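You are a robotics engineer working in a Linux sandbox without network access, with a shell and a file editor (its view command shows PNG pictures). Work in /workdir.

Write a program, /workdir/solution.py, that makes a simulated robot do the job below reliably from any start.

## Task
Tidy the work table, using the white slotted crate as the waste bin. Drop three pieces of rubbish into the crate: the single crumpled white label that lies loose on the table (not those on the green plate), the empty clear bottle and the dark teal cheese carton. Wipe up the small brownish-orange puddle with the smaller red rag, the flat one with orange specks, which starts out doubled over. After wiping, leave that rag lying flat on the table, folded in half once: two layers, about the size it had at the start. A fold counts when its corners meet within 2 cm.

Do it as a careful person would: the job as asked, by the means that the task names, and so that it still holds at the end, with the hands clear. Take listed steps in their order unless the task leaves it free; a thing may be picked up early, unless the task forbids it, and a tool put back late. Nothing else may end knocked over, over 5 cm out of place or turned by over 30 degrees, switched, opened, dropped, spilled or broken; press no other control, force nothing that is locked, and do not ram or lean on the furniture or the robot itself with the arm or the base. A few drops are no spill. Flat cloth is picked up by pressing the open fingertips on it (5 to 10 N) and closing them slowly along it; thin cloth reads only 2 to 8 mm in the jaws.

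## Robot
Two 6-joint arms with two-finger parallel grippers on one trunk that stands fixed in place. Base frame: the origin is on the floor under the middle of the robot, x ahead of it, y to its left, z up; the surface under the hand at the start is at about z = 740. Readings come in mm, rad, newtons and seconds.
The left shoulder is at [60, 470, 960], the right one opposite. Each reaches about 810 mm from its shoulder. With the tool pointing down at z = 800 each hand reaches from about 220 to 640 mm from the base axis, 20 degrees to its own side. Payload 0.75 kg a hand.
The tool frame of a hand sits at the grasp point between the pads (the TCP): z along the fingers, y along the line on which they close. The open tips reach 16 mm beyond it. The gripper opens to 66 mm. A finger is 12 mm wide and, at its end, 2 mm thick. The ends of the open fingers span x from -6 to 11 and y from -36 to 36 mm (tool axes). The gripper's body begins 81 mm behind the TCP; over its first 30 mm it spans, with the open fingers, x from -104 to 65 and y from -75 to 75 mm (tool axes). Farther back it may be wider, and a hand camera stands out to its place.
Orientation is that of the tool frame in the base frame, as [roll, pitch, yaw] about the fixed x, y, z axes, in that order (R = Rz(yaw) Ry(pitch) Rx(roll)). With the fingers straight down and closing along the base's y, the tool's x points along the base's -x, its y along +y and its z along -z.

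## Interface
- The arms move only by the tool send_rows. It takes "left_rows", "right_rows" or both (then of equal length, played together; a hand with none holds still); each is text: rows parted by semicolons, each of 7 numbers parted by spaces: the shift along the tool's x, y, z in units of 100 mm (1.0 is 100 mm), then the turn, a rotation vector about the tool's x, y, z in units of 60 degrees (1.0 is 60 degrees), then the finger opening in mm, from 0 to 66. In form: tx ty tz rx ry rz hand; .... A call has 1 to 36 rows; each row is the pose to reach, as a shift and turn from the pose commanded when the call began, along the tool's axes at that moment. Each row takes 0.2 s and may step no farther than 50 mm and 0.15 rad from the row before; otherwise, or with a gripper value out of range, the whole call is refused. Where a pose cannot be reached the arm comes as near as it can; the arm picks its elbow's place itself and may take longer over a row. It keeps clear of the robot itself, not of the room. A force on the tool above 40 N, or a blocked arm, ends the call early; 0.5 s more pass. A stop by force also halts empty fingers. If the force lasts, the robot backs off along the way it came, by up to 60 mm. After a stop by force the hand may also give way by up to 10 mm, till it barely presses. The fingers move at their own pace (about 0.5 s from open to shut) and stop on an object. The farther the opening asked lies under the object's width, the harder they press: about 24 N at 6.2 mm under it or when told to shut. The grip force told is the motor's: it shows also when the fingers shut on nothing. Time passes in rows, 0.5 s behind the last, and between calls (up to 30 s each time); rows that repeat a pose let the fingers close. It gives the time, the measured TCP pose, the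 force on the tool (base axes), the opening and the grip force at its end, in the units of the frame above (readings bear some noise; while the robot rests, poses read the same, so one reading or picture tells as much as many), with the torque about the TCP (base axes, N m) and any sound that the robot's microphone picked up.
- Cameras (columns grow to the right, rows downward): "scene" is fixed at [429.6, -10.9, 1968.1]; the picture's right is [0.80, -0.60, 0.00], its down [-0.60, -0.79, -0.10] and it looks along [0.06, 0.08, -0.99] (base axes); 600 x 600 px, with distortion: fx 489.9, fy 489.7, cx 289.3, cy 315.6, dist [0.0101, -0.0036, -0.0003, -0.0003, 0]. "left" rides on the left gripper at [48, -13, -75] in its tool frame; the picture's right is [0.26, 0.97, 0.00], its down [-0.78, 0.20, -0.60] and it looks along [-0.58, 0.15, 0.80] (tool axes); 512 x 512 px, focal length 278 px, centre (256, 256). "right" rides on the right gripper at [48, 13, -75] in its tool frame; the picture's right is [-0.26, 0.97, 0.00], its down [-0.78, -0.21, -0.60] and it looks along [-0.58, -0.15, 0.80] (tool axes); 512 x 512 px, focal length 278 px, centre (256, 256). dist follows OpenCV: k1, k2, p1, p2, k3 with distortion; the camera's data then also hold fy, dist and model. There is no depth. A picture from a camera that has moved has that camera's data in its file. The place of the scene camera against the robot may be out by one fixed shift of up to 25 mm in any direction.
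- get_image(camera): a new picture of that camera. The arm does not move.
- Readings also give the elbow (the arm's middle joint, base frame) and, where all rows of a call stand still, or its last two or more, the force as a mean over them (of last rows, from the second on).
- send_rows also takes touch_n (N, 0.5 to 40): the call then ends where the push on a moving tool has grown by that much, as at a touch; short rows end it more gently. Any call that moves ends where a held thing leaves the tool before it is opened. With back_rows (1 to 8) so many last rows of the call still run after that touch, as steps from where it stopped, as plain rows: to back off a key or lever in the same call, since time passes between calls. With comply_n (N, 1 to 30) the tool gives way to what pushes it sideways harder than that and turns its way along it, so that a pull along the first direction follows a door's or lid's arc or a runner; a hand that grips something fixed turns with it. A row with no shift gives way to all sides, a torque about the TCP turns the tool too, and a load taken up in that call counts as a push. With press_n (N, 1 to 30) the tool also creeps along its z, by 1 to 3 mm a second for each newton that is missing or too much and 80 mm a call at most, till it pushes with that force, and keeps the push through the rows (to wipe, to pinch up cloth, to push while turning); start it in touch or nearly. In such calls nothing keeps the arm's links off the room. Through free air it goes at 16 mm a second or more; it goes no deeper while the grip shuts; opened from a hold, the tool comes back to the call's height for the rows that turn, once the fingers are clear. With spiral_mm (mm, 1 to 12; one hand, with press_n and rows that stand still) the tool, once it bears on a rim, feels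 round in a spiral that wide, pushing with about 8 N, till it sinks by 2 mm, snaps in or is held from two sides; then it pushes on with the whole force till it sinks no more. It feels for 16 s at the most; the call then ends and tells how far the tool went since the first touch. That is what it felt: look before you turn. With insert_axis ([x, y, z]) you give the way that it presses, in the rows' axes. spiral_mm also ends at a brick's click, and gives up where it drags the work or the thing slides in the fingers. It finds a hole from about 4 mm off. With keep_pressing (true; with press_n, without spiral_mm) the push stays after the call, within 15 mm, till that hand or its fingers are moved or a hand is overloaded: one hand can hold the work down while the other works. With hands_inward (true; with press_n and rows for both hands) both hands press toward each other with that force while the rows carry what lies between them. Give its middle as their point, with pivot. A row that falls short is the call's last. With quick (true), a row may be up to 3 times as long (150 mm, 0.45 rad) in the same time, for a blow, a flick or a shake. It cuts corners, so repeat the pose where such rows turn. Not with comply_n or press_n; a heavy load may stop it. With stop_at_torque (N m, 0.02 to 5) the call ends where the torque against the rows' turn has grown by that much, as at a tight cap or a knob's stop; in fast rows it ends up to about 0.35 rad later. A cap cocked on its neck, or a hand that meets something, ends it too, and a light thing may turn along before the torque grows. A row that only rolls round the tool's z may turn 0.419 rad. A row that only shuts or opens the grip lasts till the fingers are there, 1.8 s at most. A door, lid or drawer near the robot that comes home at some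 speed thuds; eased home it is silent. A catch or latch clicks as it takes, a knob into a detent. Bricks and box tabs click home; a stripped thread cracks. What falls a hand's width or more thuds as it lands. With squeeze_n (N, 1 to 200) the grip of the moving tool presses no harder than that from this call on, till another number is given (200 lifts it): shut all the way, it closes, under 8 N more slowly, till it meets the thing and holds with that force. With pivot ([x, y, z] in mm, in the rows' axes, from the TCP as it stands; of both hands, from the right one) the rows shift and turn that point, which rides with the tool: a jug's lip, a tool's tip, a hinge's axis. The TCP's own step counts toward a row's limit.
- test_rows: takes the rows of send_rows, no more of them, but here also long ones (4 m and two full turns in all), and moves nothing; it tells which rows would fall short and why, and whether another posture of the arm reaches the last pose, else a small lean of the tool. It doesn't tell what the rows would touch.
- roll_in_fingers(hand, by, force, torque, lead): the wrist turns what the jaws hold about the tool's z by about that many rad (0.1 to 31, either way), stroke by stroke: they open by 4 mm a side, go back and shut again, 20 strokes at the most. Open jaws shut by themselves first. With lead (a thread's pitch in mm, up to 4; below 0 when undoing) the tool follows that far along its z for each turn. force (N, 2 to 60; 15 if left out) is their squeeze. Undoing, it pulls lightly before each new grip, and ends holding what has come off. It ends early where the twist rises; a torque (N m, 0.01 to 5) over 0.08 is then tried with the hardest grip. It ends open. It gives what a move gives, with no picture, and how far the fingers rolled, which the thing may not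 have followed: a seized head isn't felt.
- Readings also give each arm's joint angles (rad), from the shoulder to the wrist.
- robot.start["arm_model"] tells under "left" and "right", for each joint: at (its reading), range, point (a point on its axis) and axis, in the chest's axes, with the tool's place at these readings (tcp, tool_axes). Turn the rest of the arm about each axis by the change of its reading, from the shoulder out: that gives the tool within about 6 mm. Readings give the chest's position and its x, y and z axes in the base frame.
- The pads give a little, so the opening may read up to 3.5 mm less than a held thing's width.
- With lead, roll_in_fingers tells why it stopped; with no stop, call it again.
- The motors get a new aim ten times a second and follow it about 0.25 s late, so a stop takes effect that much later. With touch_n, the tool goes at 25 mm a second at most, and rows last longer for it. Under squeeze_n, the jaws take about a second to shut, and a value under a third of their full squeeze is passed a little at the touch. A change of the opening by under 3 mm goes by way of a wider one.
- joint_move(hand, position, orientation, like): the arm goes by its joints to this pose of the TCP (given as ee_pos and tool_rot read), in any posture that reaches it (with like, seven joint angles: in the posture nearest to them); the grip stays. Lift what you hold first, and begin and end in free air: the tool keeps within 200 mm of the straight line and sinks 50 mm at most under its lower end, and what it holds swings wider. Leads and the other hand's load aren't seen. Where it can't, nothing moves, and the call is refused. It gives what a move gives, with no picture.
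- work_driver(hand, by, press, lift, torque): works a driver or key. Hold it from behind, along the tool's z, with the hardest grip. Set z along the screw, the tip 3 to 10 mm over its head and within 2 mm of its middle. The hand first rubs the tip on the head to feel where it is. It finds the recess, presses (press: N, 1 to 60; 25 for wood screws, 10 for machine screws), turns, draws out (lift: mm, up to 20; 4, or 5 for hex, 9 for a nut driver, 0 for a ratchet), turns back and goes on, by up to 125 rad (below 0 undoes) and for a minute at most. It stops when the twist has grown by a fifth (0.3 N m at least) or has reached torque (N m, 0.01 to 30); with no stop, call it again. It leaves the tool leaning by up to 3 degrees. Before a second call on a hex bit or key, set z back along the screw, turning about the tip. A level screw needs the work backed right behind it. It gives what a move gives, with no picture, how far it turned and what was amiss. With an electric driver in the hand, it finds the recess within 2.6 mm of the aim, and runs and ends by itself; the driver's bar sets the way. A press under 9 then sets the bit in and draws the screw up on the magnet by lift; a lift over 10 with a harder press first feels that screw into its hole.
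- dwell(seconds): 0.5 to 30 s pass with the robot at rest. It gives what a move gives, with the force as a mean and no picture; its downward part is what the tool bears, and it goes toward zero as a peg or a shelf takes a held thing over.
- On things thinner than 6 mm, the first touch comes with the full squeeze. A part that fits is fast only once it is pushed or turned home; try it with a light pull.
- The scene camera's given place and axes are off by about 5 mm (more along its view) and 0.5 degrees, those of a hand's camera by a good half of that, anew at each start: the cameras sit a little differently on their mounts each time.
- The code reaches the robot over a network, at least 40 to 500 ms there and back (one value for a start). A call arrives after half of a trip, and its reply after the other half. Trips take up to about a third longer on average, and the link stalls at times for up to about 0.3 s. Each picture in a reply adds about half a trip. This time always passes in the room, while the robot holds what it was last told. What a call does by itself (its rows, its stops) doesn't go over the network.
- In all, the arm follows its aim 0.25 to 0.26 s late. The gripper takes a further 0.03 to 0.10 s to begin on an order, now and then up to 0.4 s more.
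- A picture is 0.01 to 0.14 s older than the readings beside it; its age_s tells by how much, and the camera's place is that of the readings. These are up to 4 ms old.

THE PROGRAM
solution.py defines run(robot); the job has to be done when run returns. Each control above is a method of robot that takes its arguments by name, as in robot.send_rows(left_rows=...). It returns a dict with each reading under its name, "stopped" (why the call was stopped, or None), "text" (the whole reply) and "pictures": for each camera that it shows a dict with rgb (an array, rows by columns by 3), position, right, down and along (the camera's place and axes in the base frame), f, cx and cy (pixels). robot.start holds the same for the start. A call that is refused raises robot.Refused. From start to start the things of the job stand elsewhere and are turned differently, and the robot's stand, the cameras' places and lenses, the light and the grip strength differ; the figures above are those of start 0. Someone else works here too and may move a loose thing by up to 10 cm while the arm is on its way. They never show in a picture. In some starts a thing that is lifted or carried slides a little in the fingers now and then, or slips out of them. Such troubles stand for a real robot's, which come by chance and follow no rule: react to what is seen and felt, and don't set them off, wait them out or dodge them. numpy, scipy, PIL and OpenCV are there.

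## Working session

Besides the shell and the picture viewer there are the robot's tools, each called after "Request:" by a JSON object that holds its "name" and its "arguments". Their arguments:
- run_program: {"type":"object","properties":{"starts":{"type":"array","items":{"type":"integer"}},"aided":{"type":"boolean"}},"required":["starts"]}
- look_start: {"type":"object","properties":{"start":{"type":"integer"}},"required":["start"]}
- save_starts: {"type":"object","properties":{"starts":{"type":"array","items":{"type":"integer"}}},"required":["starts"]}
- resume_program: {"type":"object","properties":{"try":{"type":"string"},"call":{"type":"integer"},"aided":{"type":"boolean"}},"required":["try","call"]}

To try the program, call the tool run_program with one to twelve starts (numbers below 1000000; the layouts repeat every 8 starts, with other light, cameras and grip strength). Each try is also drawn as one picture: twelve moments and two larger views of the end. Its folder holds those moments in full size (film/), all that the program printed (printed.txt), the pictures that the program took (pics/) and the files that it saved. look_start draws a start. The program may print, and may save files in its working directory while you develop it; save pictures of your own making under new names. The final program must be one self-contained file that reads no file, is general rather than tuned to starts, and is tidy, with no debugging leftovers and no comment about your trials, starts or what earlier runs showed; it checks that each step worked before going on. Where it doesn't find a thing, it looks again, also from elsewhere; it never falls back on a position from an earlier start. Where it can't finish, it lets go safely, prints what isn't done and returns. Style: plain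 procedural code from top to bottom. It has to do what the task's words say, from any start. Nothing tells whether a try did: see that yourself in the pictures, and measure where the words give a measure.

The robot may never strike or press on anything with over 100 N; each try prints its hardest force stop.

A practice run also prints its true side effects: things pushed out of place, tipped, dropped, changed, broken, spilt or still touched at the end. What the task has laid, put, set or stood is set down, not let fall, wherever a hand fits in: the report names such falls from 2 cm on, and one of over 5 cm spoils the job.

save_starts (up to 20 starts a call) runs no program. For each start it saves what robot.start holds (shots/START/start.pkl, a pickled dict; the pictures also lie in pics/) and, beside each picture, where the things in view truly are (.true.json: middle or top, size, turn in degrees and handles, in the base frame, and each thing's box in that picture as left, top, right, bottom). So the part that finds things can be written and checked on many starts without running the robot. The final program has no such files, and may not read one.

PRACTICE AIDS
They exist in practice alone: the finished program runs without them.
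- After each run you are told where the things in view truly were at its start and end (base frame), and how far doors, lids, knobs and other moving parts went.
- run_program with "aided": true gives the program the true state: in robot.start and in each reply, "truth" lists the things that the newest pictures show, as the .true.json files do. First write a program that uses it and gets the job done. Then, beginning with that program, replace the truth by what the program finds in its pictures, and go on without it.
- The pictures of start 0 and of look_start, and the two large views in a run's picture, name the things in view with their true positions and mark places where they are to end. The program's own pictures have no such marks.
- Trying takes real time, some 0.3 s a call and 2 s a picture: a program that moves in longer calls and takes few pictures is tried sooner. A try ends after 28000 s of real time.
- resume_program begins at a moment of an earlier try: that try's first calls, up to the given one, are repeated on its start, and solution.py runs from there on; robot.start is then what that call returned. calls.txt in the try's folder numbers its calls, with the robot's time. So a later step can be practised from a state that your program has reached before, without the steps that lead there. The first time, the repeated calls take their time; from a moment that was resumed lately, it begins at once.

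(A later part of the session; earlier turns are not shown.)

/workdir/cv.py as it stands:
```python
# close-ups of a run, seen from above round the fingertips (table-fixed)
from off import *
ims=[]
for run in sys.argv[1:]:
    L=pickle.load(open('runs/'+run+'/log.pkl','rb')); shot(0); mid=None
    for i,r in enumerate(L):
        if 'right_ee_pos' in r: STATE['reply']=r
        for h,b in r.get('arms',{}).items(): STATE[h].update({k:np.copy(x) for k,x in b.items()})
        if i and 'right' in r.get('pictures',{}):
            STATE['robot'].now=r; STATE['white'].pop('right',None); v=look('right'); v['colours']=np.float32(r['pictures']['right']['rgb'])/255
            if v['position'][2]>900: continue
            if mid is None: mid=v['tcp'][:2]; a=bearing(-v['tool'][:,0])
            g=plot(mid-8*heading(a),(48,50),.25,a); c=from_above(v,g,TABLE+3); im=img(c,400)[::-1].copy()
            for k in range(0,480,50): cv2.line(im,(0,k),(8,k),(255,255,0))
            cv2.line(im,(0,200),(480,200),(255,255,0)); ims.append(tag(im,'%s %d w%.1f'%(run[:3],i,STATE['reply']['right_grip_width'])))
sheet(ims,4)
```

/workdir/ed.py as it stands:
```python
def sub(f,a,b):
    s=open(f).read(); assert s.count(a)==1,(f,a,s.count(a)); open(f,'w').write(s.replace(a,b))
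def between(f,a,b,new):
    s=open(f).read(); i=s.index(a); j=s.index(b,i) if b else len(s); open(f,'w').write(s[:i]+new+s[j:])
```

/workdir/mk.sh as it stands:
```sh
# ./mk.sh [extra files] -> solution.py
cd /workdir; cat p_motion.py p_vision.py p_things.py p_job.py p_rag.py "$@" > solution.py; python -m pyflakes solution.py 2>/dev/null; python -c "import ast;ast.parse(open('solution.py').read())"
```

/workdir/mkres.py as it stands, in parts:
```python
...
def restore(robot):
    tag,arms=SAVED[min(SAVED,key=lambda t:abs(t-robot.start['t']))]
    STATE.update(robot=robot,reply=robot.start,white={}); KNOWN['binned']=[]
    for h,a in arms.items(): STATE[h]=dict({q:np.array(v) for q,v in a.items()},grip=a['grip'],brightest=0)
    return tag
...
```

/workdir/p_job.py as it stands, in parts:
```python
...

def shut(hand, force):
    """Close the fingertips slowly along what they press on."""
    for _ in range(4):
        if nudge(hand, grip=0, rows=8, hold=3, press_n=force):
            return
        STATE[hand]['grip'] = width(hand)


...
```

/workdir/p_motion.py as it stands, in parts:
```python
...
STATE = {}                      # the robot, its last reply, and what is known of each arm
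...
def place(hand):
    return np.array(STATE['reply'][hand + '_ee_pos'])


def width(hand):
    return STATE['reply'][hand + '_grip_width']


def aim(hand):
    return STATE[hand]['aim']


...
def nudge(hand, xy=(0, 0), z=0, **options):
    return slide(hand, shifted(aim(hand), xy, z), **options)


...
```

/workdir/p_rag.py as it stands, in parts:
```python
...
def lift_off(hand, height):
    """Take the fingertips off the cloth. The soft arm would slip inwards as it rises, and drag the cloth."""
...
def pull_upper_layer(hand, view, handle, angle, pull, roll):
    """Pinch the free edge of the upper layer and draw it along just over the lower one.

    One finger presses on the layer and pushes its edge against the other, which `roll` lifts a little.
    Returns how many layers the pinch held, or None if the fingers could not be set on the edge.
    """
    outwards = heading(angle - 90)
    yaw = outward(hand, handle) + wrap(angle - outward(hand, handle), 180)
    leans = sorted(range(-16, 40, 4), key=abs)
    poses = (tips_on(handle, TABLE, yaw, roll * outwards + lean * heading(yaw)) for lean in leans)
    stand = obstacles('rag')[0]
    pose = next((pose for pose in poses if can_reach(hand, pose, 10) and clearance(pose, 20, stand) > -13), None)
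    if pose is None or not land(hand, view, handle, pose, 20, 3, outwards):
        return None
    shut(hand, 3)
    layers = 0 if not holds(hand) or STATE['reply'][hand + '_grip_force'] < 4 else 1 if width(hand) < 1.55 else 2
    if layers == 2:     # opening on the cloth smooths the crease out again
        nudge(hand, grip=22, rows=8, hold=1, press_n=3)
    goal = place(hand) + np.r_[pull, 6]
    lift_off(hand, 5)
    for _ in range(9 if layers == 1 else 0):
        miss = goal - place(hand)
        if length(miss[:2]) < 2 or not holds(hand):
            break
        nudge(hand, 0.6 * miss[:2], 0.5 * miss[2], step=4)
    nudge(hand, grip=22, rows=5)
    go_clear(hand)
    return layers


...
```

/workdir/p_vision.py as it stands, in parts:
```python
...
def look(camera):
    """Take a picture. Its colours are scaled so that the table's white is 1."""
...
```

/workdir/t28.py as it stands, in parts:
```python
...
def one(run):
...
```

View /workdir/v/a.png

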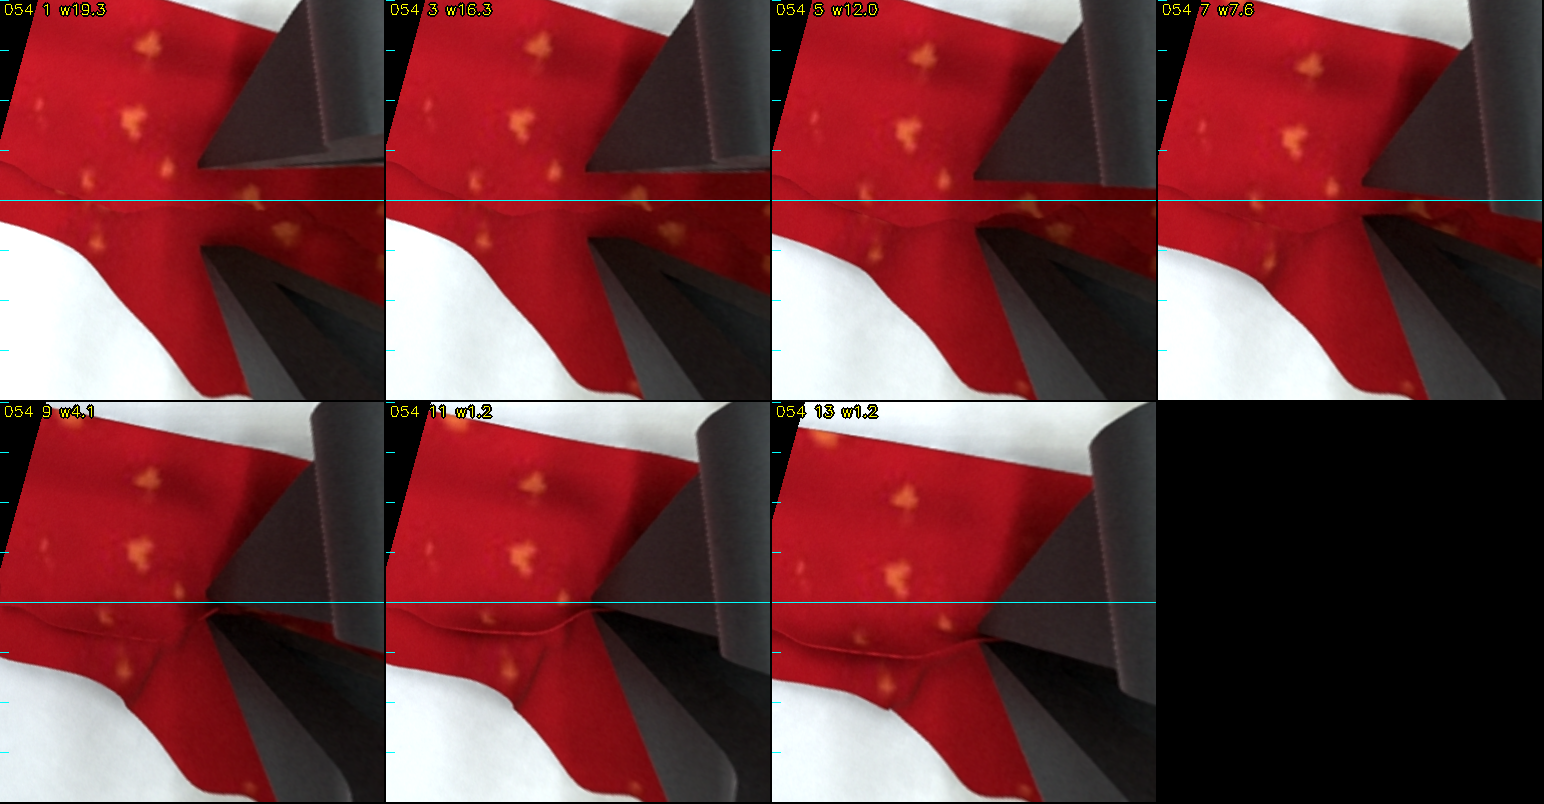

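```bash
cd /workdir && cat > x_cl.py <<'E'


def _run(robot):
    restore(robot); hand='right'
    look(hand); y=aim(hand)[:2,1]; inward=y*np.sign(y[1])
    for g in (16,12,8,4,0):
        nudge(hand,2.6*inward,grip=g,rows=2,hold=2 if g==0 else 0,press_n=3); look(hand); print(g,place(hand),width(hand),STATE['reply']['right_grip_force'])
    lift_off(hand,5); look(hand); print(place(hand),width(hand),STATE['reply']['right_grip_force'])
E
python mkres.py x_cl.py 040_start165:149
```

```text
(no output)
```

Request:
{"name": "resume_program", "arguments": {"try": "040_start165", "call": 149, "aided": true}}

```text
start 165: the program ran to its end; ended at 312 s after 13 calls; force stops 0; side effects: wiping rag is still touched; picture: runs/055_start165/film.png
truly, at the start (base frame, mm): crumpled label middle [360.0, 200.0, 742.0], its own corners [[342.0, 220.0, 740.0], [338.0, 183.0, 742.0], [378.0, 180.0, 742.0], [382.0, 216.0, 740.0]], 100% lying open; slotted crate middle [708.0, 359.0, 812.0], turned -61.0 degrees; empty bottle middle [521.0, 8.0, 817.0], turned 78.0 degrees; cheese carton middle [320.0, 100.0, 757.0], turned -90.0 degrees; small rag middle [380.0, -20.0, 742.0], its own corners [[278.0, -24.0, 740.0], [300.0, -20.0, 743.0], [465.0, -64.0, 744.0], [446.0, -92.0, 740.0]], 69% lying open; white work table top [587.0, -84.0, 740.0], turned -90.0 degrees; bottle cap middle [521.0, 8.0, 888.0], turned 78.0 degrees; glue cap middle [461.0, -271.0, 753.0], turned -57.0 degrees; paper label middle [526.0, -175.0, 750.0], its own corners [[505.0, -192.0, 756.0], [510.0, -153.0, 756.0], [548.0, -157.0, 746.0], [543.0, -197.0, 745.0]], 100% lying open; paper label middle [542.0, -142.0, 751.0], its own corners [[557.0, -165.0, 745.0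], [565.0, -126.0, 748.0], [528.0, -120.0, 762.0], [518.0, -157.0, 753.0]], 100% lying open; paper label middle [540.0, -152.0, 751.0], its own corners [[516.0, -141.0, 761.0], [552.0, -126.0, 752.0], [566.0, -163.0, 746.0], [528.0, -177.0, 749.0]], 100% lying open; paper label middle [537.0, -206.0, 748.0], its own corners [[516.0, -188.0, 753.0], [520.0, -228.0, 753.0], [559.0, -224.0, 746.0], [554.0, -184.0, 743.0]], 100% lying open; paper label middle [545.0, -219.0, 748.0], its own corners [[521.0, -204.0, 751.0], [531.0, -243.0, 753.0], [569.0, -233.0, 746.0], [559.0, -194.0, 745.0]], 100% lying open; paper label middle [554.0, -193.0, 745.0], its own corners [[566.0, -219.0, 744.0], [529.0, -205.0, 750.0], [543.0, -168.0, 746.0], [580.0, -182.0, 743.0]], 100% lying open; paper label middle [581.0, -115.0, 750.0], its own corners [[608.0, -107.0, 750.0], [573.0, -89.0, 759.0], [554.0, -123.0, 751.0], [589.0, -141.0, 743.0]], 100% lying open; paper label middle [567.0, -169.0, 746.0], its own corners [[545.0, -187.0, 746.0], [585.0, -191.0, 744.0], [589.0, -151.0, 745.0], [549.0, -148.0, 749.0]], 100% lying open
truly, at the end (base frame, mm): crumpled label middle [728.0, 382.0, 749.0], its own corners [[744.0, 364.0, 749.0], [749.0, 389.0, 745.0], [713.0, 398.0, 752.0], [707.0, 372.0, 749.0]], 74% lying open; slotted crate middle [708.0, 359.0, 812.0], turned -61.0 degrees; empty bottle middle [653.0, 298.0, 769.0], turned -90.0 degrees; cheese carton middle [767.0, 441.0, 762.0], turned 12.0 degrees; small rag middle [333.0, -215.0, 743.0], its own corners [[232.0, -210.0, 740.0], [252.0, -207.0, 749.0], [407.0, -272.0, 744.0], [393.0, -291.0, 740.0]], 67% lying open; white work table top [587.0, -84.0, 740.0], turned -90.0 degrees; glue cap middle [461.0, -271.0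, 753.0], turned -57.0 degrees; paper label middle [526.0, -175.0, 750.0], its own corners [[505.0, -192.0, 756.0], [510.0, -153.0, 756.0], [548.0, -157.0, 746.0], [543.0, -197.0, 745.0]], 100% lying open; paper label middle [537.0, -206.0, 748.0], its own corners [[516.0, -188.0, 753.0], [520.0, -228.0, 753.0], [559.0, -224.0, 746.0], [554.0, -184.0, 743.0]], 100% lying open; paper label middle [545.0, -219.0, 748.0], its own corners [[521.0, -204.0, 751.0], [531.0, -243.0, 753.0], [569.0, -233.0, 746.0], [559.0, -194.0, 745.0]], 100% lying open; paper label middle [540.0, -152.0, 751.0], its own corners [[516.0, -141.0, 761.0], [552.0, -126.0, 752.0], [566.0, -163.0, 746.0], [528.0, -177.0, 749.0]], 100% lying open; paper label middle [542.0, -142.0, 751.0], its own corners [[557.0, -165.0, 745.0], [565.0, -126.0, 748.0], [528.0, -120.0, 762.0], [518.0, -157.0, 753.0]], 100% lying open; paper label middle [553.0, -232.0, 749.0], its own corners [[565.0, -207.0, 746.0], [528.0, -219.0, 752.0], [542.0, -256.0, 757.0], [578.0, -245.0, 746.0]], 100% lying open; paper label middle [554.0, -193.0, 745.0], its own corners [[566.0, -219.0, 744.0], [529.0, -205.0, 750.0], [543.0, -168.0, 746.0], [580.0, -182.0, 743.0]], 100% lying open; paper label middle [556.0, -237.0, 748.0], its own corners [[583.0, -244.0, 744.0], [562.0, -210.0, 743.0], [529.0, -231.0, 751.0], [551.0, -265.0, 753.0]], 100% lying open; paper label middle [567.0, -169.0, 746.0], its own corners [[545.0, -187.0, 746.0], [585.0, -191.0, 744.0], [589.0, -151.0, 745.0], [549.0, -148.0, 749.0]], 100% lying open
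16 [ 316.1 -219.5  758.8] 16.1 0.1
12 [ 317.1 -216.7  758.4] 11.5 0.0
8 [ 317.4 -214.6  758.4] 8.1 0.1
4 [ 318.1 -212.8  758.1] 3.0 0.0
0 [ 318.5 -210.9  758.3] 1.2 32.3
[ 314.  -212.3  767.5] 1.2 32.9
TRUE [ 18.  -8.   8. -22.] = [22. 24.] top 761 open 0.67 calls 14 cpu 0
```

```bash
cd /workdir && python cv.py 055_start165
```

```text
(no output)
```

View /workdir/v/a.png

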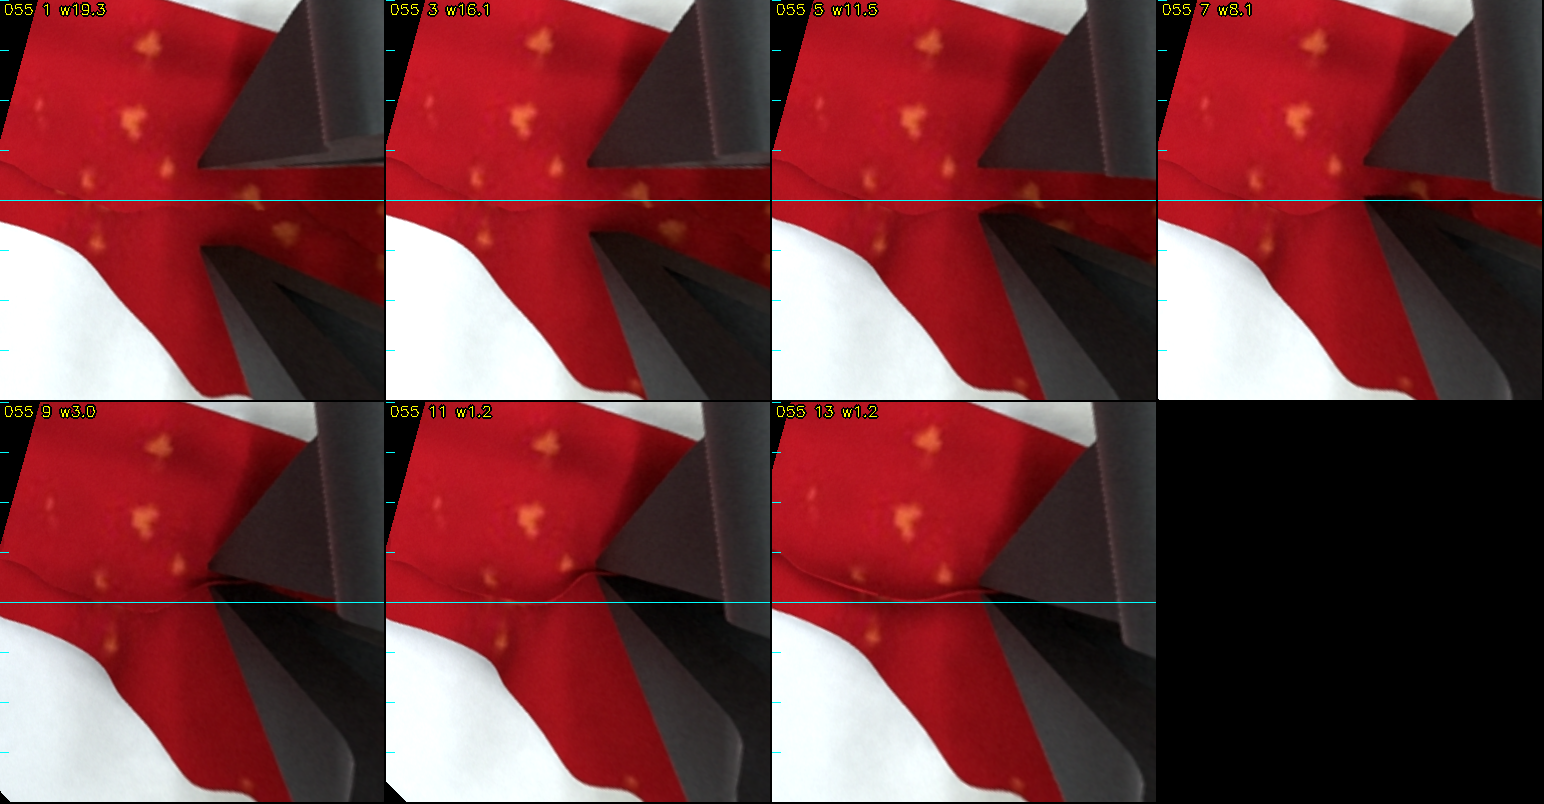

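```bash
cd /workdir && python - <<'E'
from ed import *
sub('p_job.py','''def shut(hand, force):
    """Close the fingertips slowly along what they press on."""
    for _ in range(4):
        if nudge(hand, grip=0, rows=8, hold=3, press_n=force):
            return
''','''def shut(hand, force, follow=(0, 0)):
    """Close the fingertips slowly along what they press on. The hand shifts by `follow` for each mm they close."""
    for _ in range(4):
        if nudge(hand, np.multiply(follow, width(hand)), grip=0, rows=8, hold=3, press_n=force):
            return
''')
sub('p_rag.py','''    One finger presses on the layer and pushes its edge against the other, which `roll` lifts a little.
''','''    One finger presses on the layer and stands still, so as not to crease the lower one.
    The other, which `roll` lifts a little, sweeps the edge up against it.
''')
sub('p_rag.py',"    shut(hand, 3)\n","    shut(hand, 3, -0.66 * outwards)\n")
E
cat x_rag.py rs.sh; ./mk.sh dbg.py x_rag.py; grep -n "follow" p_*.py | head
```

```text
def _run(robot):
    begin(robot); park('left')
    try:
        wipe_puddle(); fold_rag()
    except Trouble as t: print('TROUBLE',t)
    print(' '.join(n.split('->')[1].split('TRUE')[0].split('] w')[-1].strip() +('|' if 'pull_upper' in n else '') for n in NOTE if 'pull_upper' in n or 'shut(' in n or 'inset(' in n))
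# ./rs.sh 041 -> rag pinches per start
for r in runs/$1*; do echo "$r: $(grep -h 'shut(left\|label_stayed\|gained' $r/note.txt | sed 's/.*shut(left.*\] w/w/; s/.*label_stayed(left) ->/stay/; s/.*crate_has_gained(\(.\).*-> \(.\).*/\1\2/' | tr '\n' ' ') $(grep -h 'calibrate(right' $r/note.txt | sed 's/.*None//')"; grep -h "inset\|shut(right\|marks_now" $r/note.txt | sed 's/.*inset(right) ->//; s/.*shut(right.*at \[ *\([0-9]*\).*\] w/ x\1 w/; s/.*seen \(\[[^]]*\]\).* = \(\[[^]]*\]\) top \([0-9]*\).*/ S\1 T\2 \3\n/;s/.*seen \(\[[^]]*\]\) *$/ S\1 700/' | tr -d '\n' | sed 's/ g \([0-9]*\)\.[0-9]/ g\1/g; s/\] \(7[0-9][0-9]\)/] \1\n/g; s/\. / /g; s/\.\]/]/g'; done
p_job.py:128:    """Whether the scene camera shows the crate elsewhere than before; if so, follow it."""
p_job.py:303:def shut(hand, force, follow=(0, 0)):
p_job.py:304:    """Close the fingertips slowly along what they press on. The hand shifts by `follow` for each mm they close."""
p_job.py:306:        if nudge(hand, np.multiply(follow, width(hand)), grip=0, rows=8, hold=3, press_n=force):
p_rag.py:47:def follow(rag, marks, latest, feature, band, spot, radius, guess, turns, reach=36):
p_rag.py:73:    """The marks, followed into a later view: the lower layer by its outline, the upper one by its specks.
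p_rag.py:77:    track = functools.partial(follow, with_maps(rag), marks, with_maps(latest))
```

```bash
cd /workdir && sed -i 's/def shut(hand, force, follow=(0, 0))/def shut(hand, force, shift=(0, 0))/; s/The hand shifts by `follow` for each mm/The hand moves by `shift` for each mm/; s/np.multiply(follow, width(hand))/np.multiply(shift, width(hand))/' p_job.py && ./mk.sh dbg.py x_rag.py
```

```text
(no output)
```

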